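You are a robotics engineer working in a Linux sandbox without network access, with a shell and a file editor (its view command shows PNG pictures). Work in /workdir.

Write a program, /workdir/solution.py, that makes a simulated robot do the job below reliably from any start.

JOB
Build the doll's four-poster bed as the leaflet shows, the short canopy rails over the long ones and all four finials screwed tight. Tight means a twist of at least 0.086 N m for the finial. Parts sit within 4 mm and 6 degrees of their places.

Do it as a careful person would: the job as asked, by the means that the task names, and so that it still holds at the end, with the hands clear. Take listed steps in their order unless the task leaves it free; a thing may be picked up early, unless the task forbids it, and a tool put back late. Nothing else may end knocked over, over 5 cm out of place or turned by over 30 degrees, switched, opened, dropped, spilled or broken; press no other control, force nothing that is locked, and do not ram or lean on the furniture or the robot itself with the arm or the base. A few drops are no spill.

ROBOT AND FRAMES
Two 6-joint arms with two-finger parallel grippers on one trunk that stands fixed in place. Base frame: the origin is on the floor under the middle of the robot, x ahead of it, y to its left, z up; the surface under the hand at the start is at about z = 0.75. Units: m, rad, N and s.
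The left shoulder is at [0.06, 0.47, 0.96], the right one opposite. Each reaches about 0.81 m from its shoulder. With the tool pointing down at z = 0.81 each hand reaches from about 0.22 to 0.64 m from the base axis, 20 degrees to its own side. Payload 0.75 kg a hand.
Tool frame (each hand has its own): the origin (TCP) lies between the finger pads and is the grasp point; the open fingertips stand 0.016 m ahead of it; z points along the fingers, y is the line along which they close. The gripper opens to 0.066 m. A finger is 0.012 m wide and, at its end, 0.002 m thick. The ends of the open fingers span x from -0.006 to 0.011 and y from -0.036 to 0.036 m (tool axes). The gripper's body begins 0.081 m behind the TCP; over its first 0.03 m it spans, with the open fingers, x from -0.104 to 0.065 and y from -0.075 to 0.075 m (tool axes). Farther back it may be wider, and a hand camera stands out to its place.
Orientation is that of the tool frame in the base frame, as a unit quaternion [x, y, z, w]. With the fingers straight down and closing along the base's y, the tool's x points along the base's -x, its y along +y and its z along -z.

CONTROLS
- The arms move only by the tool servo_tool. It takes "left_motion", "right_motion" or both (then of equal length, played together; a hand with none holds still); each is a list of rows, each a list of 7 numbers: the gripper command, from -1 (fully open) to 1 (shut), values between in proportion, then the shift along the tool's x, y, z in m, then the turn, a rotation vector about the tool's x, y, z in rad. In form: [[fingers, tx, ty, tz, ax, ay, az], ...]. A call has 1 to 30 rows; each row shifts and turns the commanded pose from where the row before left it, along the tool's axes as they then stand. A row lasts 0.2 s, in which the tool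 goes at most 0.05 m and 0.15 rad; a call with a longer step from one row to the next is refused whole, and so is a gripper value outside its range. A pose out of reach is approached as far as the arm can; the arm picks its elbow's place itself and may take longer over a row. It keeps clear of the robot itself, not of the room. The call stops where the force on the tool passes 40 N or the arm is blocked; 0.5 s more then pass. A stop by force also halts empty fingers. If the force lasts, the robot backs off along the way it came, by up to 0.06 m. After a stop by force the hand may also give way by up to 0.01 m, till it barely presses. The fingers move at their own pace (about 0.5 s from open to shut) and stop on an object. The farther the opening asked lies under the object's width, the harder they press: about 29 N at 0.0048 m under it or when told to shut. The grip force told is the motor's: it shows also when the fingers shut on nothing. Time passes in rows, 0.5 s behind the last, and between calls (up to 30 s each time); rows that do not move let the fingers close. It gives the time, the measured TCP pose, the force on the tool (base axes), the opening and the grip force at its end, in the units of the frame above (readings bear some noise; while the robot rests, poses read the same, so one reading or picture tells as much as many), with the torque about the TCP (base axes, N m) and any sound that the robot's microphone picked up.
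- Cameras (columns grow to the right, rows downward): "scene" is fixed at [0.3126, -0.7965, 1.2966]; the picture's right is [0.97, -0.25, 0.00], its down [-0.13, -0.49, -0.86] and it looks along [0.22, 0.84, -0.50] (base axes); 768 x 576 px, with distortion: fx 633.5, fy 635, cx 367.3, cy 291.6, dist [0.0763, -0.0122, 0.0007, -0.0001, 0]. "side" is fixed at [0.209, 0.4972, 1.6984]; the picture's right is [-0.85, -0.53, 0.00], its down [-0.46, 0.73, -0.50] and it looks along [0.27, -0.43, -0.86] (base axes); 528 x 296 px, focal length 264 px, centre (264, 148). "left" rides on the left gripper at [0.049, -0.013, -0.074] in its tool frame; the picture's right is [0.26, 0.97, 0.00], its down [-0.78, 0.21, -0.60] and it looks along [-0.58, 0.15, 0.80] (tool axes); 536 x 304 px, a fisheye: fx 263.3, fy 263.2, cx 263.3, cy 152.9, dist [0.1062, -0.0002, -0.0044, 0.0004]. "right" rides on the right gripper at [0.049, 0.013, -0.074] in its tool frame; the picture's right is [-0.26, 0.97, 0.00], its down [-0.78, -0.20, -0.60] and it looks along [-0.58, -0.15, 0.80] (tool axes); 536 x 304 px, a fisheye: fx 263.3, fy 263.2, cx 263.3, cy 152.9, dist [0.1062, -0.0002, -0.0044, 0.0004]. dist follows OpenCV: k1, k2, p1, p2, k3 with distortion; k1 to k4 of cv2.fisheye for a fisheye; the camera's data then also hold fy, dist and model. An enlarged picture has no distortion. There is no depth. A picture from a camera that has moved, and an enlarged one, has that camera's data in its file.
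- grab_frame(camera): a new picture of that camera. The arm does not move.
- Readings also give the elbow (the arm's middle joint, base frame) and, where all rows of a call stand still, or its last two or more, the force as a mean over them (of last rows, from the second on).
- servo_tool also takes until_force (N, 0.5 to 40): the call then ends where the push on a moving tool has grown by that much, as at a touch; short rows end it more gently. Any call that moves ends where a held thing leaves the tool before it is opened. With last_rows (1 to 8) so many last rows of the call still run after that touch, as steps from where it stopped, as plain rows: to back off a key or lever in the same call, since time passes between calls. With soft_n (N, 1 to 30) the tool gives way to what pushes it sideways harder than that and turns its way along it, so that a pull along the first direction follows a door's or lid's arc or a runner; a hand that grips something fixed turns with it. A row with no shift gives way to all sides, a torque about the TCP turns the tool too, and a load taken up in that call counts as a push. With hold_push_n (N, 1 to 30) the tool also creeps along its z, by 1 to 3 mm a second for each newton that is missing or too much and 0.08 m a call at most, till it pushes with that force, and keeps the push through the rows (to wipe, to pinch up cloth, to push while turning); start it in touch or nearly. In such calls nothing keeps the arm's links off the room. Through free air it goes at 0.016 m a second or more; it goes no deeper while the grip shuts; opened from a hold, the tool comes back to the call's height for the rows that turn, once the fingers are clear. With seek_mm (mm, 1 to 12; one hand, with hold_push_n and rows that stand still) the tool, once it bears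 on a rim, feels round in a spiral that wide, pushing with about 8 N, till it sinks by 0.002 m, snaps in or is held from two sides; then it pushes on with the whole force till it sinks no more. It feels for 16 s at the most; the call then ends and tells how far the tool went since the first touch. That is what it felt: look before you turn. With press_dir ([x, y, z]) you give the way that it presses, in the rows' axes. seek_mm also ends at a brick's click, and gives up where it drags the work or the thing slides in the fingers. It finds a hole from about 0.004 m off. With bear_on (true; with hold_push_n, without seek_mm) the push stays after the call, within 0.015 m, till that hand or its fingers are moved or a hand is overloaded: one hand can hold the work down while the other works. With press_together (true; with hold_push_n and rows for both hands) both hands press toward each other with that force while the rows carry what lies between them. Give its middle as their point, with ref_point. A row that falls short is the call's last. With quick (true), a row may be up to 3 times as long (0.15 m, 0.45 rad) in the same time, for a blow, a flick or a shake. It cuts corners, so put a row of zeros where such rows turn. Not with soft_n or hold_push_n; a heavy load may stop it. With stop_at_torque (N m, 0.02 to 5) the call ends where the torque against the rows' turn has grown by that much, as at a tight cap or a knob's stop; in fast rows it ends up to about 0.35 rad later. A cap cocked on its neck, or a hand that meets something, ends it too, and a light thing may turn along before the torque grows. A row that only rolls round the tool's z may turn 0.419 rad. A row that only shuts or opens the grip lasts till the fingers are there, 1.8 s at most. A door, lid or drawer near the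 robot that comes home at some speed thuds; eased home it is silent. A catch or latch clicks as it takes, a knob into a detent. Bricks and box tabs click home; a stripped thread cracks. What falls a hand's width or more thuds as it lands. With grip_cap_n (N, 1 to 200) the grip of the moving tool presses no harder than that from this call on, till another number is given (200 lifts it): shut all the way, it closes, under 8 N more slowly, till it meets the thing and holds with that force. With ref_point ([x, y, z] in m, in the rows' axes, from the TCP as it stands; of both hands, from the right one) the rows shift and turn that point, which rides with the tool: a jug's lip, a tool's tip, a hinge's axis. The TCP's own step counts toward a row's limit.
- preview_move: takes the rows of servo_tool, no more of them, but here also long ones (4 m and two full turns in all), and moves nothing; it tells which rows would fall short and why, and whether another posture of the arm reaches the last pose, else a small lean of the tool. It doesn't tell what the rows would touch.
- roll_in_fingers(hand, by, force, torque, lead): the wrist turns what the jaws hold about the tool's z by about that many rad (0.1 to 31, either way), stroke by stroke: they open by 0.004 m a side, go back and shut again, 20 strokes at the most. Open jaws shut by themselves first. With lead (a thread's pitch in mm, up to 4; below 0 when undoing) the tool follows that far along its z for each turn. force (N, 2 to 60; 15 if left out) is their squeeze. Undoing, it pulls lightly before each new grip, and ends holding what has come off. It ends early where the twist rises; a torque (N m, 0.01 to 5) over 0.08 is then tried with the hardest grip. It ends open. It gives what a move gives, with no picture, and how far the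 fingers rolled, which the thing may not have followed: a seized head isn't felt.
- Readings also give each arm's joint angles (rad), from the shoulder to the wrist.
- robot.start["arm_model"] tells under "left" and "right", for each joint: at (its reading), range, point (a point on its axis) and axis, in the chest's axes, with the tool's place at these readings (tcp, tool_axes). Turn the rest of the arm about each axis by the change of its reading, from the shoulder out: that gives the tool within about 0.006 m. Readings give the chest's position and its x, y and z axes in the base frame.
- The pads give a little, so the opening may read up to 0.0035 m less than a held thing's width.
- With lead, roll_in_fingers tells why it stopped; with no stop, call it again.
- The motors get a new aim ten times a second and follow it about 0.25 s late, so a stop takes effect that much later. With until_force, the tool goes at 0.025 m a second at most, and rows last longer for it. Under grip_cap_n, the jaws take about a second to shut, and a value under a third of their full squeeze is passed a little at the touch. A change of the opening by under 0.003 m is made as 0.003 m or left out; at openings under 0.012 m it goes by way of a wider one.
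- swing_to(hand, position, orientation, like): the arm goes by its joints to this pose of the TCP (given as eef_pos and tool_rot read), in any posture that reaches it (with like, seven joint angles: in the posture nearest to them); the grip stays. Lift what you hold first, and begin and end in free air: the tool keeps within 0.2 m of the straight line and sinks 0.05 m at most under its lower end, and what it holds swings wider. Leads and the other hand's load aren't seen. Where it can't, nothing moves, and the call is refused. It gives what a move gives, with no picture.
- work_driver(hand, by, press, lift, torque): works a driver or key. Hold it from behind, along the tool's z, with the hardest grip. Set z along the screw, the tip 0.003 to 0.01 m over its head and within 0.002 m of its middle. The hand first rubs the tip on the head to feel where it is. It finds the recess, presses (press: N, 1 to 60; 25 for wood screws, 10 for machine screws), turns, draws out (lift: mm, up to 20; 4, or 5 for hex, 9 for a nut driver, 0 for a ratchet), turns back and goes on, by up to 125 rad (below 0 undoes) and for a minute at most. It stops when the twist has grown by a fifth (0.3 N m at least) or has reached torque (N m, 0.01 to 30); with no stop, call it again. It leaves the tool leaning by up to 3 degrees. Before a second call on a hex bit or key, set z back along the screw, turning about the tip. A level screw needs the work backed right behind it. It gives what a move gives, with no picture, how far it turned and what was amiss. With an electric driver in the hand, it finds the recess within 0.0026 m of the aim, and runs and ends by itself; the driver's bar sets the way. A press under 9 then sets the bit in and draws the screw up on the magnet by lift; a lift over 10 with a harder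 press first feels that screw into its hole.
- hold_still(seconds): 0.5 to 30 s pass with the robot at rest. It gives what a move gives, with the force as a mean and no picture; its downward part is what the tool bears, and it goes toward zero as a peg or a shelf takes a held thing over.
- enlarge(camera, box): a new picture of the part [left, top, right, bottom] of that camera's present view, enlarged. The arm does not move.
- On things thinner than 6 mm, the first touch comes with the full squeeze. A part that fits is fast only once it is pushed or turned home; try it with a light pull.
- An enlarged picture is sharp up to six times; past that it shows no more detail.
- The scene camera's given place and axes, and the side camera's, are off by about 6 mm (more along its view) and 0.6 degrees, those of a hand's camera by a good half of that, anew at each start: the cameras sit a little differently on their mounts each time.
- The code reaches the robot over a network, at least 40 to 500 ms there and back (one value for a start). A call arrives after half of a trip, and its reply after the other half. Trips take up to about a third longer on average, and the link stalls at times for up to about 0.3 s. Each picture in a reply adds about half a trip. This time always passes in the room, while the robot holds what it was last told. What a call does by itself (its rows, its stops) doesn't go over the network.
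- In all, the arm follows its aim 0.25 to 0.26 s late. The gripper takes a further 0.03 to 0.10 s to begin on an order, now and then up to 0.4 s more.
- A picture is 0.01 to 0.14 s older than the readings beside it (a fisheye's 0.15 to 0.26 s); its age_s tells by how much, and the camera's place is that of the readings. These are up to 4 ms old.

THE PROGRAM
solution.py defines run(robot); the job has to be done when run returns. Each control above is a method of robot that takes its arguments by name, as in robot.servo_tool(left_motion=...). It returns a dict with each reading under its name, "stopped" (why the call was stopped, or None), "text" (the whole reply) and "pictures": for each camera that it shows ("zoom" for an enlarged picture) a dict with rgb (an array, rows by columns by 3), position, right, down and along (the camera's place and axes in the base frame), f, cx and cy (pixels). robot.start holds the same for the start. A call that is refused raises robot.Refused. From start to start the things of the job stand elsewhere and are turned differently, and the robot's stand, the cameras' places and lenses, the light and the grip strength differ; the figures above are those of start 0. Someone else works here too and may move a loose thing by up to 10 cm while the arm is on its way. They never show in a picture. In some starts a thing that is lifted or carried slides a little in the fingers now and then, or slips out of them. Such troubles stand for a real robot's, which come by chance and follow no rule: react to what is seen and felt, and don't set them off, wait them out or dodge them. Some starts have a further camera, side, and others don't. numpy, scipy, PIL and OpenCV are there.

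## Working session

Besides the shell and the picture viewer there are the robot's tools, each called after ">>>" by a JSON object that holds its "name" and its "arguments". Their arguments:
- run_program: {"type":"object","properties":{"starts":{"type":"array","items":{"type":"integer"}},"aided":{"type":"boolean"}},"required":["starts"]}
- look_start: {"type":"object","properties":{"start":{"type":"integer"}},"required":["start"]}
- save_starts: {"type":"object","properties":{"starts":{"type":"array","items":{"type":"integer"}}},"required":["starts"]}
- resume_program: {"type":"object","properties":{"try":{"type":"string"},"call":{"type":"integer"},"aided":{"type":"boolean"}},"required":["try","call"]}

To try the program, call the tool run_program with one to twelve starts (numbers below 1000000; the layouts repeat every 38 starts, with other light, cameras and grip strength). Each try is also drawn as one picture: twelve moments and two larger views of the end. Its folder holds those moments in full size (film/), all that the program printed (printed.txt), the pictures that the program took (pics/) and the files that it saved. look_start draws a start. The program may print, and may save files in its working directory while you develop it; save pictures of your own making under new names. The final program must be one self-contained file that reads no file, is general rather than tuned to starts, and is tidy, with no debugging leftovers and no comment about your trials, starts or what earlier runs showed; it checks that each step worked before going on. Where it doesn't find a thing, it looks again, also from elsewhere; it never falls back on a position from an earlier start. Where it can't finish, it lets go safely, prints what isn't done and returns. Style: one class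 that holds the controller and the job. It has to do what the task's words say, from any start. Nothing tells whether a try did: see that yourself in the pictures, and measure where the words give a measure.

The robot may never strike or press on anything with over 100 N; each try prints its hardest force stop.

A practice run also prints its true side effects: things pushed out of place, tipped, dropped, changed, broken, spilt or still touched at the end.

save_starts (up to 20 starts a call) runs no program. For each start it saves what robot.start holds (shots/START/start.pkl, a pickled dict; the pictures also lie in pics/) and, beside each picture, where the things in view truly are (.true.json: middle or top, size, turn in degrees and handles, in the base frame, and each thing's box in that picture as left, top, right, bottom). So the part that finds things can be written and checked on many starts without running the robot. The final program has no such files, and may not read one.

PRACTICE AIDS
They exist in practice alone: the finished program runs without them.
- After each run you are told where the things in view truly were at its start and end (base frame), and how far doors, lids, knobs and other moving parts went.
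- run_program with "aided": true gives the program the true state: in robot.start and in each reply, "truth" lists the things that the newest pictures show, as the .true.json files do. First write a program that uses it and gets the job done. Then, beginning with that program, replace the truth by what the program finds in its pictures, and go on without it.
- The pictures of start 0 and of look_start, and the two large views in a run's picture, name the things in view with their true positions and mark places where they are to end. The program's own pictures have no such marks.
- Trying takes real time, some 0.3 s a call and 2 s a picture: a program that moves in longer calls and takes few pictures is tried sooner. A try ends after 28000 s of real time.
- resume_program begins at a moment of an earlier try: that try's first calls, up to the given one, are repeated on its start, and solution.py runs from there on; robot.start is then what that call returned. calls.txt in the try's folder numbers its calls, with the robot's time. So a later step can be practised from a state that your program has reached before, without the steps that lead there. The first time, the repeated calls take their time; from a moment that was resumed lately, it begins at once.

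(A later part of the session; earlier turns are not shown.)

```bash
cd /workdir && cat src/40_seeing.py
```

```text
    # ------------------------------------------------------------ seeing

    def photograph(self, arm, points):
        """An enlarged picture from a hand's camera that takes in some points."""
        local = apply(inv(self.where(arm.camera)), points)
        rays = np.clip(local[:, :2] / np.maximum(local[:, 2:], 0.02), (-1.1, -1.3), (1.1, 0.8))
        middle = np.clip((rays.min(0) + rays.max(0)) / 2, (-0.7, -0.58), (0.7, 0.58))
        half = max(1.15 * np.abs(rays - middle).max(), 0.06 / max(np.median(local[:, 2]), 0.06), 0.18)
        ends = np.clip(fisheye(arm.lens, middle + [(-half, 0), (half, 0)]), 3, np.subtract(arm.lens['size'], 3))
        box = [int(v) for v in np.r_[ends.min(0) - 2, ends.max(0) + 3]]
        return self.develop(arm, self.robot.enlarge(camera=arm.name, box=box)['pictures']['zoom'])

    def develop(self, arm, picture):
        axes = Rotation.from_matrix(np.transpose([picture[key] for key in ('right', 'down', 'along')])).as_matrix()
        mount = inv(links(arm.q)[-1]) @ pose(axes, picture['position'] - arm.shoulder)
        image = cv2.GaussianBlur(picture['rgb'].astype(np.float32), (0, 0), 0.7)
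        view = Record(camera=arm.camera, lens=inv(CAMERA_MOUNTS[arm.name]) @ mount, f=picture['f'], image=image,
                      centre=np.array([picture['cx'], picture['cy']]) - 0.5, size=np.array(image.shape[1::-1]),
                      tones=cv2.transform(np.log(image + 12), TONE_AXES), slopes={})
        balls = np.vstack([self.balls(each, each.q, each.opening) for each in self.arms])
        view.arm_depth = ball_depths(view, moved(inv(self.eye(view)), balls))
        return view

    def eye(self, view):
        return self.where(view.camera) @ view.lens

    def cast(self, origin, rays, things):
        """How far along each ray a thing is first hit, its material and its number."""
        depth, material, owner = np.full(len(rays), np.inf), np.zeros(len(rays), int), np.full(len(rays), -1)
        for thing in things:
            back = inv(self.where(thing))
            hit, stuff = trace(thing.kind.model, apply(back, origin), rays @ back[:3, :3].T)
            nearer = hit < depth
            depth[nearer], material[nearer], owner[nearer] = hit[nearer], stuff[nearer], thing.number
        return depth, material, owner

    def marks(self, view, group, spacing, alone=False):
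        """Where the edges of some things should show, and how they flow as the first of them moves."""
        eye, root, found = self.eye(view), self.where(group[0]), []
        for thing in group:
            T = inv(eye) @ self.where(thing)
            points, tangents, lines = outline(thing.kind.model, inv(T)[:3, 3])
            found.append((apply(T, points), tangents @ T[:3, :3].T, lines + 1000 * thing.number))
        point, tangent, line = map(np.concatenate, zip(*found))
        pixel = project(view, point)
        marks = Record(point=point, pixel=pixel, line=line, tangent=unit(project(view, point + 1e-4 * tangent) - pixel))
        keep = np.zeros(len(line), bool)
        cell = np.clip(pixel // spacing, -400, 400).astype(int)
        keep[np.unique(line * 10 ** 6 + cell @ (1000, 1), return_index=True)[1]] = True
        if not alone:
            at = np.clip(pixel, 0, view.size - 4).astype(int) // 4
            keep &= (point[:, 2] > 0.02) & ((pixel > 4) & (pixel < view.size - 5)).all(1)
            keep &= view.arm_depth[at[:, 1], at[:, 0]] > np.linalg.norm(point, axis=1)
        marks = subset(marks, keep)
        marks.normal, depth = marks.tangent[:, ::-1] * (-1, 1), marks.point[:, 2]
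        marks.scale = view.f / depth
        aside = marks.normal * (1.5 + 0.4 * MM * marks.scale)[:, None]
        rays = sight_rays(view, np.r_[marks.pixel, marks.pixel - aside, marks.pixel + aside]) @ eye[:3, :3].T
        hit, material, owner = (a.reshape(3, -1) for a in self.cast(eye[:3, 3], rays, group if alone else self.things))
        own = owner == marks.line // 1000
        marks.contrast, marks.outward = TONES[material[2]] - TONES[material[1]], own[1] * 1.0 - own[2]
        T = inv(eye) @ root
        shifts = np.dstack([np.tile(np.eye(2), (len(depth), 1, 1)), -marks.point[:, :2] / depth[:, None]])
        shifts = shifts * marks.scale[:, None, None] @ T[:3, :3]
        marks.flow = np.dstack([shifts, np.cross(apply(inv(T), marks.point)[:, None], shifts)])
        return subset(marks, (hit[0] > depth - 2 * MM) & (own | (hit > depth - 4 * MM)).all(0))

    def match(self, view, thing, doubt, whole=False):
        """Fits a thing's shape to a picture, within a doubt; nothing is believed yet."""
        home, fit = thing.place, None
        marks = self.marks(view, self.family(thing), 9)
        if len(marks.pixel) >= 8:
            step = coarse_step([(view, thinned(marks, 160))], doubt, self.random)
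            if np.abs(marks.flow @ step).mean() > 8:
                thing.place = home @ nudge(step)
                marks = self.marks(view, self.family(thing), 9)
                if len(marks.pixel) >= 8:
                    further = coarse_step([(view, thinned(marks, 160))], doubt / 9, self.random)
                    step = twist(nudge(step) @ nudge(further))
            for slack in (2.5, 1.5):
                thing.place = home @ nudge(step)
                marks = self.marks(view, self.family(thing) if whole else [thing], 5)
                fit = fine_step(view, marks, doubt, step, slack) if len(marks.pixel) >= 12 else None
                step = fit.step if fit else step
        thing.place = home
        return fit

    def observe(self, view, thing):
        """Corrects the beliefs by how a thing shows in a picture, if it fits well enough; gives the fit."""
        rates = self.relation(thing, view.camera)
        fit = self.match(view, thing, rates @ self.covariance @ rates.T)
        if fit and fit.quality > CREDIBLE:
            self.learn(rates, fit.information, fit.pull)
        return fit

    def agreement(self, views, things, least=12):
        """How well some pictures bear out the believed poses of some things, from 0 to 1; None if out of sight."""
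        doubt = self.looseness(things[0], (0.1, 0.1, 0.1, 1, 1, 1))
        fits = [fine_step(view, marks, doubt, np.zeros(6), 1)
                for view in views if len((marks := self.marks(view, things, 5)).pixel) >= least]
        return np.average([fit.quality for fit in fits], weights=[len(fit.matched) for fit in fits]) if fits else None

    def track(self, views, thing):
        """Fits a thing in pictures of one moment, also if it has strayed; gives the agreement."""
        before, outcomes = self.snapshot(), []
        for share, first in [(0, 0)] + list(itertools.product((0.06, 1), range(len(views)))):
            self.restore(before)
            self.suspect(thing, share)
            fits = [fit for view in views[first:] + views[:first] if (fit := self.observe(view, thing))]
            quality, surprise = self.agreement(views, [thing]), max([fit.surprise for fit in fits], default=0)
            if quality is None and not share:
                return None
            merit = (quality or 0) - 0.05 * np.sqrt(share) - 0.002 * surprise ** 2
            outcomes.append((merit, quality or 0, self.snapshot()))
            if merit > 0.76 + 0.04 * bool(share) and surprise < 3.3:
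                break
        merit, quality, after = max(outcomes, key=lambda outcome: outcome[0])
        if merit < SURE:
            merit, quality, after = outcomes[0]
        self.restore(after if quality > CREDIBLE else before)
        return quality

    def refit(self, views, part, guess):
        """The pose near a guess that pictures from several sides bear out best, and how well in its weakest direction."""
        part.place, size = guess, np.ptp(part.kind.model.bounds, axis=0)
        turns = np.minimum(0.02 / np.hypot(np.roll(size, 1), np.roll(size, 2)), 0.4)
        for share in (1, 0.25, 0.03):
            doubt = share * self.looseness(part, (10, 10, 10, *turns * 1000), part.place @ shift(*part.kind.model.middle))
            sights = [(view, thinned(marks, 90)) for view in views if len((marks := self.marks(view, [part], 6)).pixel) >= 8]
            part.place = part.place @ nudge(coarse_step(sights, doubt, self.random)) if sights else part.place
        borne, wanted, doubt = np.zeros(3), np.full(3, 1e-6), self.looseness(part, (0.7, 0.7, 0.7, 5, 5, 5))
        for view in views:
            marks = self.marks(view, [part], 4)
            if len(marks.pixel) >= 12:
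                weights = (np.einsum('ij,ijk->ik', marks.normal, marks.flow[..., :3]) / marks.scale[:, None]) ** 2
                borne += fine_step(view, marks, doubt, np.zeros(6), 1.5).matched @ weights
                wanted += weights.sum(0) + 1
        return Record(place=part.place, proof=(borne / wanted).min() * (self.crowding(part) < 3 * MM))

    def crowding(self, part, lift=0):
        """How deep a part, if raised a little, would lie inside another thing; the trays have slots for all but finials."""
        balls = np.r_[part.kind.model.balls[:, :3], [part.kind.model.middle]]
        balls = np.pad(apply(shift(0, 0, lift) @ self.where(part), balls), ((0, 0), (0, 1)))
        return -self.room(balls, [part] + self.trays * (part.kind is not FINIAL) + self.keep_outs)

    def corners(self, thing):
        return apply(self.where(thing), list(itertools.product(*thing.kind.model.bounds.T)))

    def ground(self, points, things):
        """The height of the table, or of the things on it, under some points."""
        above = np.r_[points[:, :2].mean(0), TABLE + 20]
        depth = self.cast(above, np.c_[points[:, :2], np.full(len(points), TABLE)] - above, things)[0]
        return TABLE + 20 * (1 - np.minimum(depth, 1))

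    def novelty(self, view, material):
        """How likely every fourth pixel shows a material that no known thing accounts for."""
        eye, grid = self.eye(view), ray_grid(view)
        known = self.cast(eye[:3, 3], grid.reshape(-1, 3) @ eye[:3, :3].T, self.things)[1] == material
        tones = cv2.resize(view.tones, grid.shape[1::-1], interpolation=cv2.INTER_AREA).reshape(-1, 3)
        usual, plain = self.random.normal(TONES[material], (0.07, 0.07, 0.15), (100, 3)), view.arm_depth.ravel() > 1
        like, unlike = (np.exp(-cdist(tones, self.random.choice(samples, 300), 'sqeuclidean') / 0.05 ** 2).mean(1)
                        for samples in (np.r_[usual, tones[known & plain]], tones[~known | ~plain]))
        return (like / (like + unlike + 0.002) * ~known).reshape(grid.shape[:2])

    def candidates(self, view, thing, middle, within, count=8):
        """The poses at rest, within an area of the table, where a picture looks most like a thing."""
        sort, group, eye, home = thing.kind, self.family(thing), self.eye(view), (thing.parent, thing.place)
        radius = np.linalg.norm(np.ptp(sort.model.bounds, axis=0)) / 2
        scale = view.f / np.linalg.norm(eye[:3, 3] - (*middle, TABLE))
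        level = int(np.clip(np.round(np.log2(scale * sort.grain)), 0, 4))
        pitch = 1.4 * 2 ** level / scale
        x, y = np.broadcast_to(within, 2)
        spots = np.mgrid[-x:x:pitch, -y:y:pitch].reshape(2, -1).T + middle
        supports = [other for other in self.things if other not in group and len(sort.grips) and not self.holder(other)]
        spots = np.c_[spots, self.ground(spots, supports)]
        seen = project(view, apply(inv(eye), spots))
        spots, found = spots[((seen > 0) & (seen < view.size)).all(1)], []
        if not len(spots):
            return []
        centre = spots.mean(0)
        moves = ((spots - centre) @ eye[:3, :3]).astype(np.float32)
        if supports:
            blank(view, level, self.marks(view, supports, 2 ** level).pixel)
            thing.parent, thing.place = None, pose()
            novel = self.novelty(view, sort.model.materials[0])
        for rest in sort.rests:
            full = 2 * np.pi / (len(sort.alike) if rest[2, 2] > 0.99 else 1)
            for yaw in -np.arange(0, full, min(0.5, 2.5 * pitch / radius)):
                thing.parent, thing.place = None, shift(*centre) @ turn(EZ, yaw) @ rest
                marks = thinned(self.marks(view, group, 4, alone=True), int(np.clip(radius / MM, 30, 90)))
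                pixels = project(view, marks.point.astype(np.float32) + moves[:, None])
                score = evidence(view, marks, pixels, level)
                if supports:
                    score += sample(novel, (0.7 * pixels + 0.3 * pixels.mean(1, keepdims=True) - 1.5) / 4).mean((0, 2))
                for _ in range(count):
                    k = score.argmax()
                    found.append((score[k], shift(*spots[k]) @ turn(EZ, yaw) @ rest))
                    score[np.linalg.norm(spots - spots[k], axis=1) < 0.018] = -1
        (thing.parent, thing.place), view.slopes, best = home, {}, []
        for _, place in sorted(found, key=lambda entry: -entry[0]):
            if len(best) < count and all(np.abs(apply(place - T, sort.model.corners)).max() > 0.007 + 0.15 * radius for T in best):
                best.append(place)
        return best

    def glints(self, view):
        """Places on the table where a picture shows brass of a finial's size that belongs to no known thing."""
        tone, eye = cv2.GaussianBlur(view.tones[..., 1], (0, 0), 1.2), self.eye(view)
        brass = (tone > np.median(tone[::4, ::4][view.arm_depth > 1]) + 0.2).astype(np.uint8)
        for patch in cv2.findContours(brass, cv2.RETR_EXTERNAL, cv2.CHAIN_APPROX_SIMPLE)[0]:
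            cv2.fillConvexPoly(brass, cv2.convexHull(patch), 1)
        thickness = cv2.distanceTransform(brass, cv2.DIST_L2, 5)
        known = [apply(self.where(thing), thing.kind.model.bounds[1] * EZ - 0.012 * EZ)
                 for thing in self.things if thing.kind is POST or thing.kind is FINIAL]
        spots = []
        for _ in range(20):
            _, radius, _, pixel = cv2.minMaxLoc(thickness)
            cv2.circle(thickness, pixel, int(1.7 * radius), 0, -1)
            ray = unit(eye[:3, :3] @ sight_rays(view, np.array([pixel]))[0])
            away = (TABLE + 0.016 - eye[2, 3]) / min(ray[2], -0.01)
            if (away < 0.75 and 0.0045 < radius * away * (ray @ eye[:3, 2]) / view.f < 0.02
                    and self.cast(eye[:3, 3], ray[None], self.keep_outs)[0] > away
                    and np.linalg.norm(np.cross(known + spots - eye[:3, 3], ray), axis=1).min() > 0.015):
                spots.append(eye[:3, 3] + away * ray)
        return spots

    def holder(self, thing):
        return next((arm for arm in self.arms if arm.load is thing), None)

    def viewpoints(self, arm, target, distances, rises, clear=0.025):
        """Joint angles, in free air, from which the hand's camera sees a point over its fingertips."""
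        count = 2500
        aims = (shift(*target) @ turn(EZ, self.random.uniform(-np.pi, np.pi, count))
                @ turn(EY, np.pi / 2 + np.radians(self.random.uniform(*rises, count)))
                @ turn(EZ, self.random.uniform(-np.pi, np.pi, count)))
        aims[:, :3, 3] -= aims[:, :3, 2] * self.random.uniform(*distances, (count, 1))
        q = self.reach(arm, aims @ turn(EX, -0.42) @ inv(arm.camera.place))
        chosen = np.flatnonzero(self.within_range(q) & (q[:, 4] > 0.35))[:250]
        chosen = chosen[self.clearance(arm, q[chosen], WIDEST) > clear]
        return q[chosen], aims[chosen, :3, 3]
```

```bash
cd /workdir && cat src/50_moving.py src/60_survey.py
```

```text
    # ------------------------------------------------------------ moving

    def reach(self, arm, tools):
        """The joint readings at which the tool truly has some poses."""
        return joint_angles(inv(self.where(arm.base)) @ tools @ inv(arm.tool.place)) - arm.offsets

    @staticmethod
    def within_range(q):
        folded = q[..., 2] + 0.5 * q[..., 4] * np.cos(q[..., 3]) > 3.05
        return ((q > JOINT_RANGE[0]) & (q < JOINT_RANGE[1])).all(-1) & ~folded & (outreach(q) > 0.12)

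    def tool_at(self, arm, q):
        return self.where(arm.base) @ links(q + arm.offsets)[-1] @ arm.tool.place

    def balls(self, arm, q, opening):
        """Balls that fill an arm and its hand at some joint angles."""
        base, poses = self.where(arm.base), links(q + arm.offsets)
        return np.concatenate([moved(base @ poses[-1], hand_balls(arm.side, opening))]
                              + [moved(base @ poses[k], balls) for k, balls in ARM_BALLS.items()], -2)

    def floor(self):
        """The height that the arms stay above: the table's, unless the bed or a tray stands in an unknown place."""
        return TABLE + max([self.corners(thing)[:, 2].max() + 0.02
                            for base in filter(self.is_lost, self.bases) for thing in self.family(base)], default=0)

    def room(self, balls, skip=()):
        """The least gap between each set of balls and the table with all that is on it."""
        points, radii = balls.reshape(-1, 4)[:, :3], 1.1 * balls.reshape(-1, 4)[:, 3]
        gaps, reach = np.minimum(points[:, 2] - self.floor() - radii, 0.03), radii + 0.03
        low, high = (points.T - reach).copy(), (points.T + reach).copy()
        for thing in self.things + self.keep_outs:
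            if thing not in skip:
                corners = self.corners(thing)
                near = np.flatnonzero(((low < corners.max(0)[:, None]) & (high > corners.min(0)[:, None])).all(0))
                away = distance(thing.kind.model, apply(inv(self.where(thing)), points[near]), reach[near])
                gaps[near] = np.minimum(gaps[near], away - radii[near])
        return gaps.reshape(balls.shape[:-1]).min(-1)

    def clearance(self, arm, q, opening):
        """The least gap round an arm and its load, the other arm included, at many joint angles."""
        other, balls = self.other(arm), self.balls(arm, q, opening)
        if arm.load:
            balls = np.concatenate([balls, moved(self.tool_at(arm, q) @ arm.load.place, arm.load.kind.model.balls)], -2)
        return np.minimum(self.room(balls, [arm.load]), gap_between(balls, self.balls(other, other.q, other.opening)))

    def command(self, arm, aims, grip=None, **options):
        """Sends an arm's command through some joint angles."""
        arm.grip = arm.grip if grip is None else grip
        rows = [[float(1 - 2 * arm.grip / WIDEST), *step] for leg in zip([arm.aim] + aims, aims) for step in strides(*leg)]
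        for first in range(0, len(rows), 30):
            reply = self.read(self.robot.servo_tool(**{f'{arm.name}_motion': rows[first:first + 30]}, **options))
            if reply['stopped'] or 'out of reach' in reply['text']:
                arm.aim = arm.q + RESTING_LEAD
                raise RuntimeError(f'the {arm.name} arm fell short: {reply["stopped"] or "out of reach"}')
        arm.aim = aims[-1]
        return reply

    def drive(self, arm, path, grip=None, free=True, wait=0, rest=1, **options):
        """Takes the joints through a path, with the command leading them by their load and friction."""
        lead, anchor, aims = np.clip(arm.aim - arm.q, *dead_band(arm.q)), arm.q, [arm.aim] * wait
        for q in path:
            moves = np.abs(q - anchor) > (0.0004, 0.0008, 0.0008, 0.002, 0.002, 0.002)
            lead = np.where(moves, np.where(q < anchor, *dead_band(q)), lead)
            anchor = np.where(moves, q, anchor)
            aims.append(anchor + lead)
        reply = self.command(arm, aims + aims[-1:] * rest, grip, **options)
        if free:
            arm.aim = arm.aim + 0.3 * (arm.q - anchor)
        if any(each.load and each.opening < EMPTY for each in self.arms):
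            raise RuntimeError('a part has slipped out of the fingers')
        return reply

    def ease(self, arm):
        """Takes the push off whatever an arm bears on."""
        self.command(arm, [arm.q + dead_band(arm.q).mean(0)])

    def glide(self, arm, tool, pace=0.012, **options):
        """Moves the tool straight to a pose."""
        start = self.where(arm.tool)
        step = twist(inv(start) @ tool)
        count = int(max(np.linalg.norm(step[:3]), 0.2 * np.linalg.norm(step[3:])) / pace) + 1
        tools = np.array([start @ nudge(step * part) for part in np.linspace(0, 1, count + 1)[1:]])
        path = np.unwrap([arm.q, *self.reach(arm, tools)], axis=0)[1:]
        return self.drive(arm, np.clip(path, *JOINT_RANGE + [[-0.08], [0.04]]), **options)

    def settle(self, arm, tool, tolerance):
        """Glides to a pose, and again while the tool has come to rest too far from it."""
        for _ in range(3):
            if np.linalg.norm((self.where(arm.tool) - tool)[:3, 3]) > tolerance:
                self.glide(arm, tool, pace=0.008)

    @staticmethod
    def between(stops, pace):
        """Joint angles along straight legs through some stops."""
        path = [stops[0]]
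        for a, b in zip(stops, stops[1:]):
            steps = np.array([screws(q) @ (b - a) for q in np.linspace(a, b, 4)])
            length = max(np.linalg.norm(steps[:, :3], axis=1).max(), 0.33 * np.linalg.norm(steps[:, 3:], axis=1).max(),
                         0.15 * np.abs(b - a).max())
            path.extend(np.linspace(a, b, int(length / pace) + 2)[1:])

    def route(self, arm, goal, opening):
        """Stops on a clear way to some joint angles, or None; ways grow from both ends till two of them join."""
        ends = np.array([arm.q, goal])
        end_gaps, tools = self.clearance(arm, ends, opening), self.tool_at(arm, ends)

        def is_clear(a, b):
            for path in (self.between([a, b], pace) for pace in (0.06, 0.012)):
                away = np.linalg.norm((self.tool_at(arm, path)[:, None] - tools) * (0.2, 0.2, 0.2, 1), axis=(2, 3))
                wanted = np.minimum(0.022 * care, (end_gaps + 0.15 * care ** 2 * away).min(1) - 0.003)
                if outreach(path).min() < min(0.1, outreach(arm.q) - MM) or (self.clearance(arm, path, opening) < wanted).any():
                    return False
            return True

        def onward(q, size):
            tool = self.tool_at(arm, q)
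            back = unit((arm.shoulder - tool[:3, 3]) * (1, 1, 0))
            move = self.random.uniform(0, 1, 3) @ [EZ, 0.7 * back, -0.7 * tool[:3, 2]] + self.random.normal(0, 0.3, 3)
            swing = (self.random.choice([*ends, self.resting(arm)]) - q) * self.random.random(6) ** 2
            return np.clip(self.reach(arm, shift(*move * size) @ tool) + 3 * size * swing, *EASY_RANGE)

        trees = [[arm.q]], [[goal]]
        for attempt in range(500):
            care, side = 1 - attempt / 900, attempt % 2
            way = trees[side][int(len(trees[side]) * self.random.random() ** 2)]
            if attempt:
                way = way + [onward(way[-1], self.random.uniform(0.03, min(0.1 + 0.01 * attempt, 0.3)))]
                if not is_clear(*way[-2:]):
                    continue
                trees[side].append(way)
            others = trees[1 - side]
            for other in [min(others, key=lambda other: np.abs(other[-1] - way[-1]).sum())] + others[1:][-2:]:
                if is_clear(way[-1], other[-1]):
                    stops = other + way[::-1] if side else way + other[::-1]
                    for k in range(len(stops) - 2, 0, -1):
                        if is_clear(stops[k - 1], stops[k + 1]):
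                            del stops[k]
                    return self.safer(arm, stops, is_clear) if arm.load else stops
        return None

    def safer(self, arm, stops, is_clear):
        """Bends a clear way so that the load is carried low, not far and well in from the table's edge."""
        def risk(way):
            path = np.linspace(way[:-1], way[1:], 7)
            places = self.tool_at(arm, path) @ arm.load.place
            steps = np.linalg.norm(np.diff(places * (0.1, 0.1, 0.1, 1), axis=0), axis=(2, 3))
            perils = self.peril(arm.load, places) + 0.5
            return (steps * (perils[1:] + perils[:-1])).sum()

        way = np.array([stops[0]] + [a + (b - a) * part for a, b in zip(stops, stops[1:]) for part in (0.3, 1)])
        least, checks = risk(way), 0
        for k in self.random.integers(1, len(way) - 1, 400):
            pulled = way[k] + ((way[k - 1] + way[k + 1]) / 2 - way[k]) * self.random.random(6) * self.random.random()
            trial, tool = way.copy(), shift(*self.random.normal(0, 0.025, 3)) @ self.tool_at(arm, pulled)
            trial[k] = np.clip(self.reach(arm, tool), *EASY_RANGE)
            if checks < 50 and risk(trial) < 0.99 * least:
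                checks += 1
                if is_clear(trial[k - 1], trial[k]) and is_clear(trial[k], trial[k + 1]):
                    way, least = trial, risk(trial)
        return list(way)

    def travel(self, arm, goal, grip=None):
        """Takes an arm through free air to some joint angles; the other arm, if empty, makes way where it must."""
        opening, other = max(arm.opening, grip or 0), self.other(arm)
        blocked = gap_between(self.balls(arm, goal, opening), self.balls(other, other.q, other.opening)) < 0.02
        stops = None if blocked and not other.load else self.route(arm, goal, opening)
        if stops is None and not other.load:
            way_out = self.route(other, self.resting(other), other.opening)
            if way_out:
                self.follow(other, way_out)
            stops = self.route(arm, goal, opening)
        if stops is None:
            raise RuntimeError(f'the {arm.name} arm finds no clear way')
        self.follow(arm, stops, grip)

    def follow(self, arm, stops, grip=None):
        path = self.between(stops, 0.01)
        slow = np.flatnonzero(self.clearance(arm, path, arm.opening) < 0.028)
        rows = np.unique(np.r_[np.arange(0, len(path), 4), slow - slow % 2, len(path) - 2, len(path) - 1])
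        self.drive(arm, path[rows[1:]], grip)

    def rest(self, arms=None):
        for arm in arms or self.arms:
            if np.abs(arm.q - self.resting(arm)).max() > 0.05:
                self.travel(arm, self.resting(arm))

    @staticmethod
    def resting(arm):
        return np.array([-0.2 * arm.side, -0.5, 1.6, 0, 1.3, 0])

    # ------------------------------------------------------------ finding things

    def free_arm(self, point):
        """The empty arm that is best placed for a point."""
        return max(self.arms, key=lambda arm: (arm.load is None, arm.side * point[1]))

    def look_from(self, arm, points, distances, rises, postures):
        """Takes a hand where it sees some points well, unlike some earlier postures, and gives its picture."""
        q, eyes = self.viewpoints(arm, (points.min(0) + points.max(0)) / 2, distances, rises)
        if not len(q):
            return None
        other = self.other(arm)
        in_the_way = self.balls(other, other.q, other.opening)
        sights = np.pad(np.linspace(eyes, points.mean(0), 12, axis=1), ((0, 0), (0, 0), (0, 1)))
        cost = 0.15 * np.abs(q - arm.q).max(1) - 10 * np.minimum(gap_between(sights, in_the_way), 0.1)
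        if postures and self.surveyed:
            earlier = (self.tool_at(arm, np.array(postures)) @ arm.camera.place)[:, :3, 3]
            cost -= 2 * np.minimum(np.linalg.norm(eyes[:, None] - earlier, axis=2).min(1) / distances[1], 0.7)
        elif postures:
            cost -= np.linalg.norm((q[:, None] - postures) * (2, 1, 1, 1, 1, 0.6), axis=2).min(1)
        self.travel(arm, q[cost.argmin()], WIDEST)
        postures.append(arm.q)
        return self.photograph(arm, points)

    def look_over(self, points, postures):
        """A picture of some points, with the camera's pose gauged afresh on the trays and the bed."""
        arm, distances = self.free_arm(points.mean(0)), np.add((0.16, 0.28), min(0.6 * np.ptp(points, axis=0).max(), 0.18))
        view = self.look_from(arm, points, distances, (40, 80), postures)
        self.loosen(arm.tool, (0.7, 0.7, 0.7, 2, 2, 2), self.where(arm.tool))
        for base in self.bases if view else ():
            self.observe(view, base)
        return view

    def extent(self, thing):
        return np.vstack([self.corners(member) for member in self.family(thing)])

    @staticmethod
    def area(thing, middle, radius):
        """The corners of the patch of table that holds a thing which is somewhere round a place."""
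        half = np.add(radius, 0.3 * np.ptp(thing.kind.model.bounds, axis=0).max())
        return np.array([(*middle + half * np.array(corner), TABLE) for corner in itertools.product((-1, 1), repeat=2)])

    def lose(self, thing):
        """Takes a thing out of what is believed to be on the table; it is kept on the floor below its last place."""
        self.reset(thing, None, shift(*apply(self.where(thing), thing.kind.model.middle)[:2], 0), 0)

    def is_lost(self, thing):
        return self.where(thing)[2, 3] < TABLE / 2

    def shows(self, view, thing):
        return view and (self.track([view], thing) or 0) > SURE

    def confirm(self, thing):
        """Whether a close look shows a thing about where it is believed to be; if none does, it is lost."""
        postures = []
        if not any(self.shows(self.look_over(self.extent(thing), postures), thing) for _ in range(3)):
            self.lose(thing)
        return not self.is_lost(thing)

    def put(self, base, place):
        """Believes the bed or a tray to stand at about a place."""
        self.reset(base, None, place, 0)
        self.loosen(base, (60, 60, 0.1, 0.3, 0.3, 150))

    def narrowed(self, view, base):
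        """The doubt about the bed or a tray that is known to show within some pixels of where it is believed to."""
        rates = self.relation(base, view.camera)
        flow = self.marks(view, self.family(base), 12, alone=True).flow.reshape(-1, 6)
        return np.linalg.inv(np.linalg.inv(rates @ self.covariance @ rates.T) + flow.T @ flow / len(flow) / 6 ** 2)

    def locate(self, arm, base, middle, radius):
        """Looks for the bed or a tray round a place, from several sides if need be."""
        postures, last = [], base.place
        for _ in range(4):
            view, fits = self.look_from(arm, self.area(base, middle, radius), (0.36, 0.48), (50, 75), postures), []
            for place in self.candidates(view, base, middle, radius) if view else ():
                self.put(base, place)
                fit = self.match(view, base, self.narrowed(view, base), True)
                if fit and fit.quality > 0.45:
                    fits.append((fit, place))
            if fits:
                fit, place = max(fits, key=lambda entry: entry[0].quality)
                self.put(base, place)
                self.learn(self.relation(base, arm.camera), fit.information, fit.pull)
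                self.loosen(base, (1, 1, 0, 0, 0, 5))
                if not self.surveyed or self.confirm(base):
                    return True
            self.reset(base, None, last, 0)
        return False

    def find(self, part, middle, radius):
        """Looks for a part round a place, by turns at the whole area and closely at the best guess so far."""
        area, last, views, postures, fits = self.area(part, middle, radius), part.place, [], [], []
        for close in (False, True, False, True):
            if close and not (fits and fits[0].proof > 0.2):
                continue
            part.place = fits[0].place if close else last
            view = self.look_over(self.corners(part) if close else area, postures)
            if view:
                views.append(Record(**vars(view) | {'camera': None, 'lens': self.eye(view), 'slopes': {}}))
                guesses = [fit.place for fit in fits[:3]] + self.candidates(view, part, middle, radius)
                fits = sorted((self.refit(views, part, guess) for guess in guesses), key=lambda fit: -fit.proof)
                if len(views) > 1 and fits and fits[0].proof > SURE:
                    place = max(fits[0].place, fits[0].place @ part.kind.turned_over, key=lambda T: T[2, 2])
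                    self.reset(part, view.camera, inv(self.where(view.camera)) @ place, (1, 1, 1, 15, 15, 15))
                    self.attach(part, self.frame if self.is_seated(part) else None)
                    self.observe(view, part)
                    return True
        part.place = last
        return False

    def find_finials(self, middle, looks):
        """Looks round a place on the table for the finials whose places are not known."""
        postures = []
        for _ in range(looks):
            lost = list(filter(self.is_lost, self.finials))
            view = lost and self.look_from(self.free_arm(middle), self.area(lost[0], middle, 0.19), (0.32, 0.46), (55, 85), postures)
            for spot in self.glints(view) if view else ():
                if lost and self.find(lost[0], spot[:2], 0.012):
                    lost.pop(0)

    def search(self, thing):
        """Looks for a lost thing round its last place and then all over the table; a part may yet lie under another."""
        last = self.where(thing)[:2, 3]
        for middle in [last] + sorted(PATCHES, key=lambda patch: np.linalg.norm(patch - last)):
            if thing is self.frame:
                self.locate(self.free_arm(middle), thing, middle, 0.14)
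            elif thing.kind is FINIAL:
                self.find_finials(middle, 4 if middle is last else 2)
            else:
                self.find(thing, middle, 0.14)
            if not self.is_lost(thing):
                return
        if thing is self.frame:
            raise RuntimeError('the bed frame is not to be seen')
        self.hidden.append(thing)

    def review(self):
        """Looks the bed and all the parts over; what isn't where it should be counts as lost."""
        for base in self.bases:
            self.loosen(base, (1, 1, 0, 0, 0, 4))
        if self.confirm(self.frame):
            doubtful = [part for part in self.things if not (part in self.bases or self.is_lost(part) or self.holder(part))]
            for base in self.bases:
                view = any(part.parent is base for part in doubtful) and self.look_over(self.extent(base), [])
                doubtful = [part for part in doubtful if not (part.parent is base and self.shows(view, part))]
            for part in doubtful:
                self.confirm(part)

    def gauge(self, arm, bases, count):
        """Looks at the bed or some trays from very different postures."""
        postures = [arm.q]
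        for _ in range(count):
            view = self.look_from(arm, np.vstack([self.extent(base) for base in bases]), (0.26, 0.42), (35, 80), postures)
            for thing in self.things if view else ():
                self.observe(view, thing)

    def survey(self):
        """Finds the frame and the trays, and gauges each arm's errors on them."""
        self.rest()
        if not any(self.locate(arm, self.frame, np.array([0.52, 0]), (0.15, 0.22)) for arm in self.arms):
            raise RuntimeError('the bed frame is not to be seen')
        for arm in self.arms:
            self.gauge(arm, [self.frame], 4)
            self.rest()
        for tray, beside in zip(self.trays, ((-0.18, 0), (-0.05, 0.3), (-0.05, -0.3))):
            middle = self.where(self.frame)[:2, 3] + beside
            if not self.locate(self.free_arm(middle), tray, middle, 0.14):
                raise RuntimeError(f'the {tray.kind.name} is not to be seen')
        for arm, tray in zip(self.arms, self.trays[1:]):
            self.gauge(arm, [tray], 3)
            self.gauge(arm, [self.frame, self.trays[0]], 3)
            self.rest()
        for finial in self.finials:
            finial.place = self.where(self.trays[2]) @ shift(0, -0.08, -TABLE)
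        self.surveyed = True
```

```bash
cd /workdir && cat src/70_planning.py src/75_handling.py
```

```text
    # ------------------------------------------------------------ choosing grips

    def awkwardness(self, q):
        """The cost of a posture: stretched, with a straight wrist, near a joint's end or like one that has just failed."""
        ends = np.maximum(0, q - JOINT_RANGE[1] + 0.15) + np.maximum(0, JOINT_RANGE[0] + 0.15 - q)
        cost = (4 * np.maximum(0, 0.7 - q[..., 2]) + 4 * np.maximum(0, 0.5 - q[..., 4]) + 8 * ends.sum(-1)
                + 0.06 * (q[..., 3] ** 2 + q[..., 5] ** 2)
                + sum(3 * (np.abs(q - failed).max(-1) < 0.25) for failed in self.shunned))
        return np.where(self.within_range(q), cost, np.inf)

    def grip_costs(self, arm, part, tools, widths, margin=0.001):
        """What it costs to take a part up, or set it down, with each of many poses of the tool."""
        q = self.reach(arm, np.array([tools, tools @ BACK, shift(0, 0, part.kind.entry + HOVER) @ tools]))
        cost = self.awkwardness(q).max(0) + np.where(np.ptp(q, axis=0).max(-1) < 0.8, 0, np.inf)
        cost[tools[..., 2, 3] - 0.1 * tools[..., 2, 2] < TABLE + 0.04] = np.inf
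        usable = np.isfinite(cost)
        if usable.any():
            _, first, same = np.unique(q[0][usable].round(3), axis=0, return_index=True, return_inverse=True)
            q, opening = q[:2, usable][:, first], np.broadcast_to(widths, cost.shape)[usable][first] + PLAY
            gap = np.concatenate([self.room(self.balls(arm, q[:, k], opening[k]), [part]).min(0)
                                  for k in batches(opening, 300)])[same.ravel()]
            cost[usable] += np.maximum(0, 0.006 - gap) / 0.002 + np.select(
                [gap > margin, gap > margin - 0.004], [0, CRAMPED * (1 + (margin - gap) / 0.002)], np.inf)
        return cost

    @staticmethod
    def peril(part, places):
        """The cost of having a part high up or near the table's edge."""
        x, _, z = np.moveaxis(apply(places, [part.kind.model.middle])[..., 0, :] - TABLE * EZ, -1, 0)
        return 6 * z + (15 + 200 * z) * np.maximum(0, INLAND - x)

    def meeting(self, part, giver, given, taken):
        """The cheapest way to hand a part over in the air: its cost, both grips' numbers and the part's pose."""
        taker = self.other(giver)
        costs = given.costs[:, None] + taken.costs
        costs[cdist(given.grips[:, :3, 3], taken.grips[:, :3, 3]) < 0.024] = np.inf
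        costs[:, part.kind.spans > taken.widths] = np.inf
        pairs = []
        for a, b in zip(*np.unravel_index(np.argsort(costs, None)[:min(np.isfinite(costs).sum(), 6000)], costs.shape)):
            gap = gap_between(moved(given.grips[a], hand_balls(giver.side, given.widths[a] + PLAY)),
                              moved(taken.grips[b], hand_balls(taker.side, taken.widths[b] + 2 * PLAY)))
            if gap > 0.006:
                pairs.append((a, b, costs[a, b] + max(0, 0.014 - gap) / 0.005))
                if len(pairs) == 60:
                    break
        if not pairs:
            return None
        a, b, costs = map(np.array, zip(*pairs))
        places = np.tile(pose(), (1500, 1, 1))
        places[:, :3, :3] = Rotation.random(len(places), self.random).as_matrix()
        places[:, :3, 3] = self.random.uniform((0.32, -0.1, 0.88), (0.54, 0.1, 1.16), (len(places), 3))
        places = places @ shift(*-part.kind.model.middle)
        places = places[self.room(moved(places, part.kind.model.balls[::3]), [part]) > 0.028][:800]
        sides = ((giver, places[:, None] @ given.grips[a]), (taker, places[:, None] @ taken.grips[b]))
        costs = costs + self.peril(part, places)[:, None] + sum(self.awkwardness(self.reach(*side)) for side in sides)
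        for i, k in zip(*np.unravel_index(np.argsort(costs, None)[:min(np.isfinite(costs).sum(), 200)], costs.shape)):
            q = np.array([self.reach(arm, tools[i, k] @ np.array([pose(), BACK, BACK @ BACK])) for arm, tools in sides])
            first, second = self.balls(giver, q[0], 0.03), self.balls(taker, q[1], 0.03)
            everything = np.r_[np.vstack(first), np.vstack(second), moved(places[i], part.kind.model.balls)]
            if (self.within_range(q).all() and np.ptp(q, axis=1).max() < 0.8 and self.room(everything, [part]) > 0.028
                    and min(gap_between(first[1:], second[0]).min(), gap_between(second[1:], first[0]).min()) > 0.01):
                return Record(cost=costs[i, k] + 2, given=a[k], taken=b[k], place=places[i], taker=taker)
        return None

    def free_places(self, part, roughness):
        """Poses in which a part could rest on a free spot of a tray."""
        sort, count = part.kind, 400
        spots = np.vstack([apply(self.where(tray), self.random.uniform(*tray.kind.model.bounds, (count, 3)))
                           for tray in self.trays])
        places = turn(EZ, self.random.uniform(0, 2 * np.pi, len(spots))) @ self.random.choice(sort.rests, len(spots))
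        places[:, :2, 3] += spots[:, :2]
        under = apply(places, self.random.uniform(*sort.model.bounds + [[-0.012], [0.012]], (40, 3)))
        heights = self.ground(under.reshape(-1, 3), [thing for thing in self.things if thing is not part])
        heights = heights.reshape(len(spots), -1)
        places[:, 2, 3] += heights.max(1)
        return places[(np.ptp(heights, axis=1) < roughness) & (heights.max(1) > TABLE + 4 * MM)]

    def relay(self, part, giver, given, wanted):
        """The cheapest way to put a finial on a tray, from where a hand can take it with a better grip."""
        places, again = self.free_places(part, MM), min(taken.costs.min() for taken in wanted) + 10
        k, onward = np.flatnonzero(FINIAL.grips[:, 1, 1] > 0.99), np.inf
        for arm, taken in zip(self.arms, wanted):
            costs = self.grip_costs(arm, part, places[:, None] @ taken.grips[k], taken.widths[k], 0.0015)
            onward = np.minimum(onward, (costs + np.minimum(taken.costs[k], again)).min(1) + self.peril(part, places))
        best = np.concatenate([np.argsort(onward + 99 * side * (places[:, 2, 2] > 0.9))[:25] for side in (1, -1)])
        places, a = places[best, None] @ part.kind.alike, np.argsort(given.costs)[:12]
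        costs = self.grip_costs(giver, part, places[:, :, None] @ given.grips[a], given.widths[a], 0)
        costs += onward[best, None, None] + given.costs[a]
        i, j, k = np.unravel_index(costs.argmin(), costs.shape)
        return Record(cost=costs[i, j, k] + 5, given=a[k], place=places[i, j], taker=None)

    def aside(self, part, giver, given):
        """The cheapest way to lay a part down, as low as may be, on a free spot."""
        places, a = self.free_places(part, MM if part.kind is FINIAL else 0.017)[:, None], given.costs.argmin()
        places = (places @ part.kind.alike).reshape(-1, 4, 4)
        costs = self.grip_costs(giver, part, places @ given.grips[a], given.widths[a], 0)
        costs += self.peril(part, places) + 100 * (apply(places, [part.kind.model.middle])[:, 0, 2] - TABLE)
        return Record(cost=costs.min() + 12, given=a, place=places[costs.argmin()], taker=None) if len(costs) else None

    def pushes(self, part):
        """Ways to push a part along with the fingertips, the cheaper the better it can be taken afterward."""
        sort, place, count = part.kind, self.where(part), 300
        balls, middle = moved(place, sort.model.balls), apply(place, sort.model.middle)
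        for ahead in (turn(EZ, self.random.random()) @ spins(24))[:, :3, 0]:
            move = shift(*ahead * self.random.uniform(0.025, 0.06))
            if self.room(moved(move, balls), [part]) < min(self.room(balls, [part]), 0) - 3 * MM:
                continue
            onward = min(self.grip_costs(arm, part, move @ place @ sort.approaches, sort.spans).min() for arm in self.arms)
            onward = min(onward, 3 * CRAMPED) + 3 * self.peril(part, move @ place)
            rays = ahead + np.outer(self.random.uniform(-0.012, 0.012, count), EZ)
            depths = self.cast(middle - ahead, rays, [part])[0]
            rear = depths < depths.min() + 4 * MM
            tips = middle - ahead + rays[rear] * (depths - self.random.uniform(0.004, 0.015, count))[rear, None]
            yaws, rolls = self.random.uniform(0, 2 * np.pi, (2, len(tips)))
            starts = turn(EZ, yaws) @ turn(EY, np.pi + self.random.normal(0, 0.3, len(tips))) @ turn(EZ, rolls)
            starts[:, :3, 3] = tips - 0.0145 * starts[:, :3, 2]
            ends = shift(*0.01 * ahead) @ move @ starts
            for arm in self.arms if len(tips) else ():
                q = self.reach(arm, np.array([starts @ BACK, starts, (starts + ends) / 2, ends, ends @ BACK]))
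                hands, costs = self.balls(arm, q, 0), self.awkwardness(q).max(0) + 200 * (tips - middle)[:, 2]
                clear = (self.room(hands[:2]).min(0) > MM) & (self.room(hands[2:], [part]).min(0) > 0)
                for k in np.flatnonzero(clear & np.isfinite(costs) & (np.ptp(q, axis=0).max(-1) < 0.8)):
                    yield Record(cost=costs[k] + onward, arm=arm, start=starts[k], end=ends[k])

    def wanted_grips(self, part, seats):
        """For each arm, what it costs to get a part into one of some seats from each grip, or by way of the other arm."""
        sort = part.kind
        tools = (self.where(self.frame) @ seats)[:, None] @ sort.grips
        direct = [sort.costs + self.grip_costs(arm, part, tools, sort.widths, 0.002).min(0) for arm in self.arms]
        wanted = []
        for own, others in zip(direct, direct[::-1]):
            apart = np.linalg.norm((sort.grips - sort.grips[others.argmin()])[:, :3, 3], axis=1) > 0.04
            costs = np.minimum(own, np.where(apart, sort.costs + others.min() + 8, np.inf))
            wanted.append(Record(grips=sort.grips, widths=sort.widths, costs=costs))
        return wanted

    def plan(self, part, seats, detour):
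        """The cheapest way to get a part into one of some seats: which arm takes it how, and how it is passed on."""
        sort, holder, wanted, plans = part.kind, self.holder(part), self.wanted_grips(part, seats), []
        for arm, own, others in zip(self.arms, wanted, wanted[::-1]):
            if holder is arm:
                given = self.present_grip(arm)
                costs = self.grip_costs(arm, part, self.where(self.frame) @ seats @ given.grips, arm.opening, -MM)
                ways = [Record(cost=costs.min() - detour, seat=seats[costs.argmin()])]
            elif holder is None:
                costs = self.grip_costs(arm, part, self.where(part) @ sort.approaches, sort.spans)
                given = Record(grips=sort.grips, widths=sort.widths, costs=costs + 0.4 * sort.costs)
                ways = [Record(cost=(costs + own.costs).min() - detour, given=(costs + own.costs).argmin())]
            else:
                continue
            if given.costs.min() + min(own.costs.min(), others.costs.min()) + 3 < min(way.cost for way in plans + ways):
                ways += [self.relay(part, arm, given, wanted) if sort is FINIAL else self.meeting(part, arm, given, others)]
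            plans += [Record(part=part, arm=arm, **vars(way)) for way in ways if way]
        return min(plans, key=lambda plan: plan.cost)

    @staticmethod
    def present_grip(arm):
        return Record(grips=inv(arm.load.place)[None], widths=np.array([arm.opening + 2 * MM]), costs=np.zeros(1))

    # ------------------------------------------------------------ handling parts

    def suspect(self, thing, share=1):
        """Allows for a share of how far a thing may have strayed: in the fingers, on the table or in its seat."""
        arm, about = self.holder(thing), self.where(thing)
        if arm:
            doubt, about = (5, 0.7, 5, 40, 150, 40), self.where(arm.tool)
        elif thing.parent is not self.frame:
            doubt, about = (8, 8, 0, 0, 0, 50) if thing in self.bases else (8, 8, 1, 25, 25, 120), None
        elif thing.place[2, 3] > STUD[2]:
            doubt = (6 if thing.kind is FINIAL else 2, 6, 0.7, 15, 7, 30)
        else:
            doubt = (0.5, 0.5, 0.5) + ((15, 5, 5) if thing.kind is SLAT else (40, 40, 20))
        self.loosen(thing, np.sqrt(share) * np.array(doubt), about)

    def inspect(self, arms, points, things, radius=0.05):
        """Takes pictures round some points and fits some things in them; gives the pictures."""
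        views = []
        for arm, point in itertools.product(arms, np.reshape(points, (-1, 3))):
            x, y, z = apply(inv(self.where(arm.camera)), point)
            if abs(x) < z and -1.2 * z < y < 0.6 * z:
                views.append(self.photograph(arm, point + radius * np.r_[np.eye(3), -np.eye(3)]))
        for thing in things:
            self.track(views, thing)
        return views

    def belied(self, views, things):
        """Whether some pictures speak clearly against the believed poses of some things."""
        qualities = [quality for view in views if (quality := self.agreement([view], things, 40)) is not None]
        return bool(qualities) and np.mean(qualities) < 0.45 and max(qualities) < 0.7

    def set_fingers(self, arm, opening):
        self.command(arm, [arm.aim] * 2, min(opening, WIDEST), grip_cap_n=UNCAPPED)

    def clasp(self, arm, part, number):
        """Brings the fingers round a part from just behind it, less far open where it is cramped, and shuts them."""
        sort = part.kind
        grip, approach, span = sort.grips[number], sort.approaches[number], sort.spans[number]
        gap = self.room(self.balls(arm, self.reach(arm, self.where(part) @ approach), span + PLAY), [part])
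        play = np.clip(PLAY + 2 * (gap - MM), PLAY / 2, PLAY)
        self.glide(arm, self.where(part) @ approach @ shift(0, 0, -0.03), grip=span + play, rest=0)
        self.settle(arm, self.where(part) @ approach, 1.5 * MM)
        self.set_fingers(arm, 0)
        if not sort.widths[number] - 0.005 < arm.opening < span + 0.004:
            raise RuntimeError(f'the fingers did not get hold of the {sort.name}')
        self.attach(part, arm.tool)
        part.place = part.place @ approach @ inv(grip)
        self.loosen(part, np.multiply((1, 1, 1, 30, 30, 30), 1 + (span - sort.widths[number]) / 0.002), self.where(arm.tool))
        self.assume(part, arm.tool, inv(grip), (99, 0.4, 99, 25, 999, 25), grip)
        arm.load, self.other(arm).load = part, None

    def release(self, arm):
        """Opens the fingers and draws them back."""
        self.ease(arm)
        self.set_fingers(arm, arm.opening + PLAY + 2 * MM)
        self.glide(arm, self.where(arm.tool) @ BACK)

    def let_go(self, arm, parent):
        part, arm.load = arm.load, None
        self.attach(part, parent)
        self.loosen(part, (1, 1, 1, 15, 15, 15))
        self.release(arm)

    def pick(self, arm, part, number):
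        """Takes a part up; one that turns out to have been moved is left for a new plan."""
        sort = part.kind
        expected = self.where(part) @ sort.approaches[number]
        start = self.reach(arm, expected @ BACK)
        self.travel(arm, start, WIDEST if self.clearance(arm, start, WIDEST) > 0.006 else sort.spans[number] + PLAY)
        self.loosen(part, (1, 1, 0.3, 3, 3, 10))
        if self.belied(self.inspect([arm], expected[:3, 3], [part]), [part]):
            raise RuntimeError(f'the {sort.name} is not where it was')
        if differ(expected, self.where(part) @ sort.approaches[number], 0.012, 0.2):
            return self.loosen(part, (3, 3, 1, 10, 10, 30))
        bottom = self.corners(part)[:, 2].min()
        self.clasp(arm, part, number)
        rise = bottom - self.corners(part)[:, 2].min() + sort.entry + HOVER + 0.008
        self.glide(arm, shift(0, 0, rise) @ self.where(arm.tool), pace=0.006)
        self.inspect([arm], self.where(arm.tool)[:3, 3], [part])

    def hand_over(self, giver, taker, part, number, place):
        grip, width = part.kind.grips[number], part.kind.widths[number]
        self.travel(giver, self.reach(giver, place @ inv(part.place)))
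        start = self.reach(taker, self.where(part) @ grip @ BACK)
        self.travel(taker, start, WIDEST if self.clearance(taker, start, WIDEST) > 0.008 else width + 2 * PLAY)
        if self.belied(self.inspect([taker], (self.where(part) @ grip)[:3, 3], [part]), [part]):
            raise RuntimeError(f'the {part.kind.name} has slid in the fingers')
        self.clasp(taker, part, number)
        self.release(giver)
        self.inspect([giver, taker], apply(self.where(part), part.kind.model.middle), [part], 0.07)
        self.glide(giver, self.where(giver.tool) @ BACK, pace=0.025, rest=0)

    def set_down(self, arm, place):
        part = arm.load
        self.travel(arm, self.reach(arm, shift(0, 0, HOVER) @ place @ inv(part.place)))
        self.inspect([arm], self.where(arm.tool)[:3, 3], [*self.trays, part])
        self.glide(arm, shift(0, 0, -MM) @ place @ inv(part.place), pace=0.004, free=False)
        self.let_go(arm, None)
        self.assume(part, None, place, (3, 3, 0.4, 99, 99, 999), inv(pose(place[:3, :3])))

    def put_aside(self, arm):
        """Lays what a hand holds down on a free spot."""
        for _ in range(5):
            way = self.aside(arm.load, arm, self.present_grip(arm))
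            if way and np.isfinite(way.cost):
                return self.set_down(arm, way.place)
        raise RuntimeError(f'there is no room to put the {arm.load.kind.name} down')

    def shove(self, part):
        """Pushes a part that no hand can take a little way with the shut fingertips; it has to be found again."""
        way = min(self.pushes(part), key=lambda way: way.cost, default=None)
        if way:
            self.travel(way.arm, self.reach(way.arm, way.start @ BACK), MM)
            self.settle(way.arm, way.start, 1.5 * MM)
            self.lose(part)
            self.glide(way.arm, way.end, pace=0.004, free=False)
            self.glide(way.arm, way.end @ BACK)

    def fetch(self, parts, seats):
        """Gets one of some parts into a hand so that it can go into a seat; gives the arm and that seat."""
        for moves in range(8):
            parts = list(filter(self.holder, parts)) or parts
            plan = min((self.plan(part, seats, 3 * moves) for part in parts),
                       key=lambda plan: plan.cost + COVERED * (self.crowding(plan.part, 0.006) > 0))
            if not np.isfinite(plan.cost):
                continue
            if not plan.arm.load:
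                self.pick(plan.arm, plan.part, plan.given)
            elif hasattr(plan, 'seat'):
                return plan.arm, plan.seat
            elif plan.taker:
                self.hand_over(plan.arm, plan.taker, plan.part, plan.taken, plan.place)
            else:
                self.set_down(plan.arm, plan.place)
        if self.holder(plan.part):
            self.put_aside(plan.arm)
        elif not np.isfinite(plan.cost):
            self.shove(plan.part)
        raise RuntimeError(f'no grip brings the {plan.part.kind.name} to its place')
```

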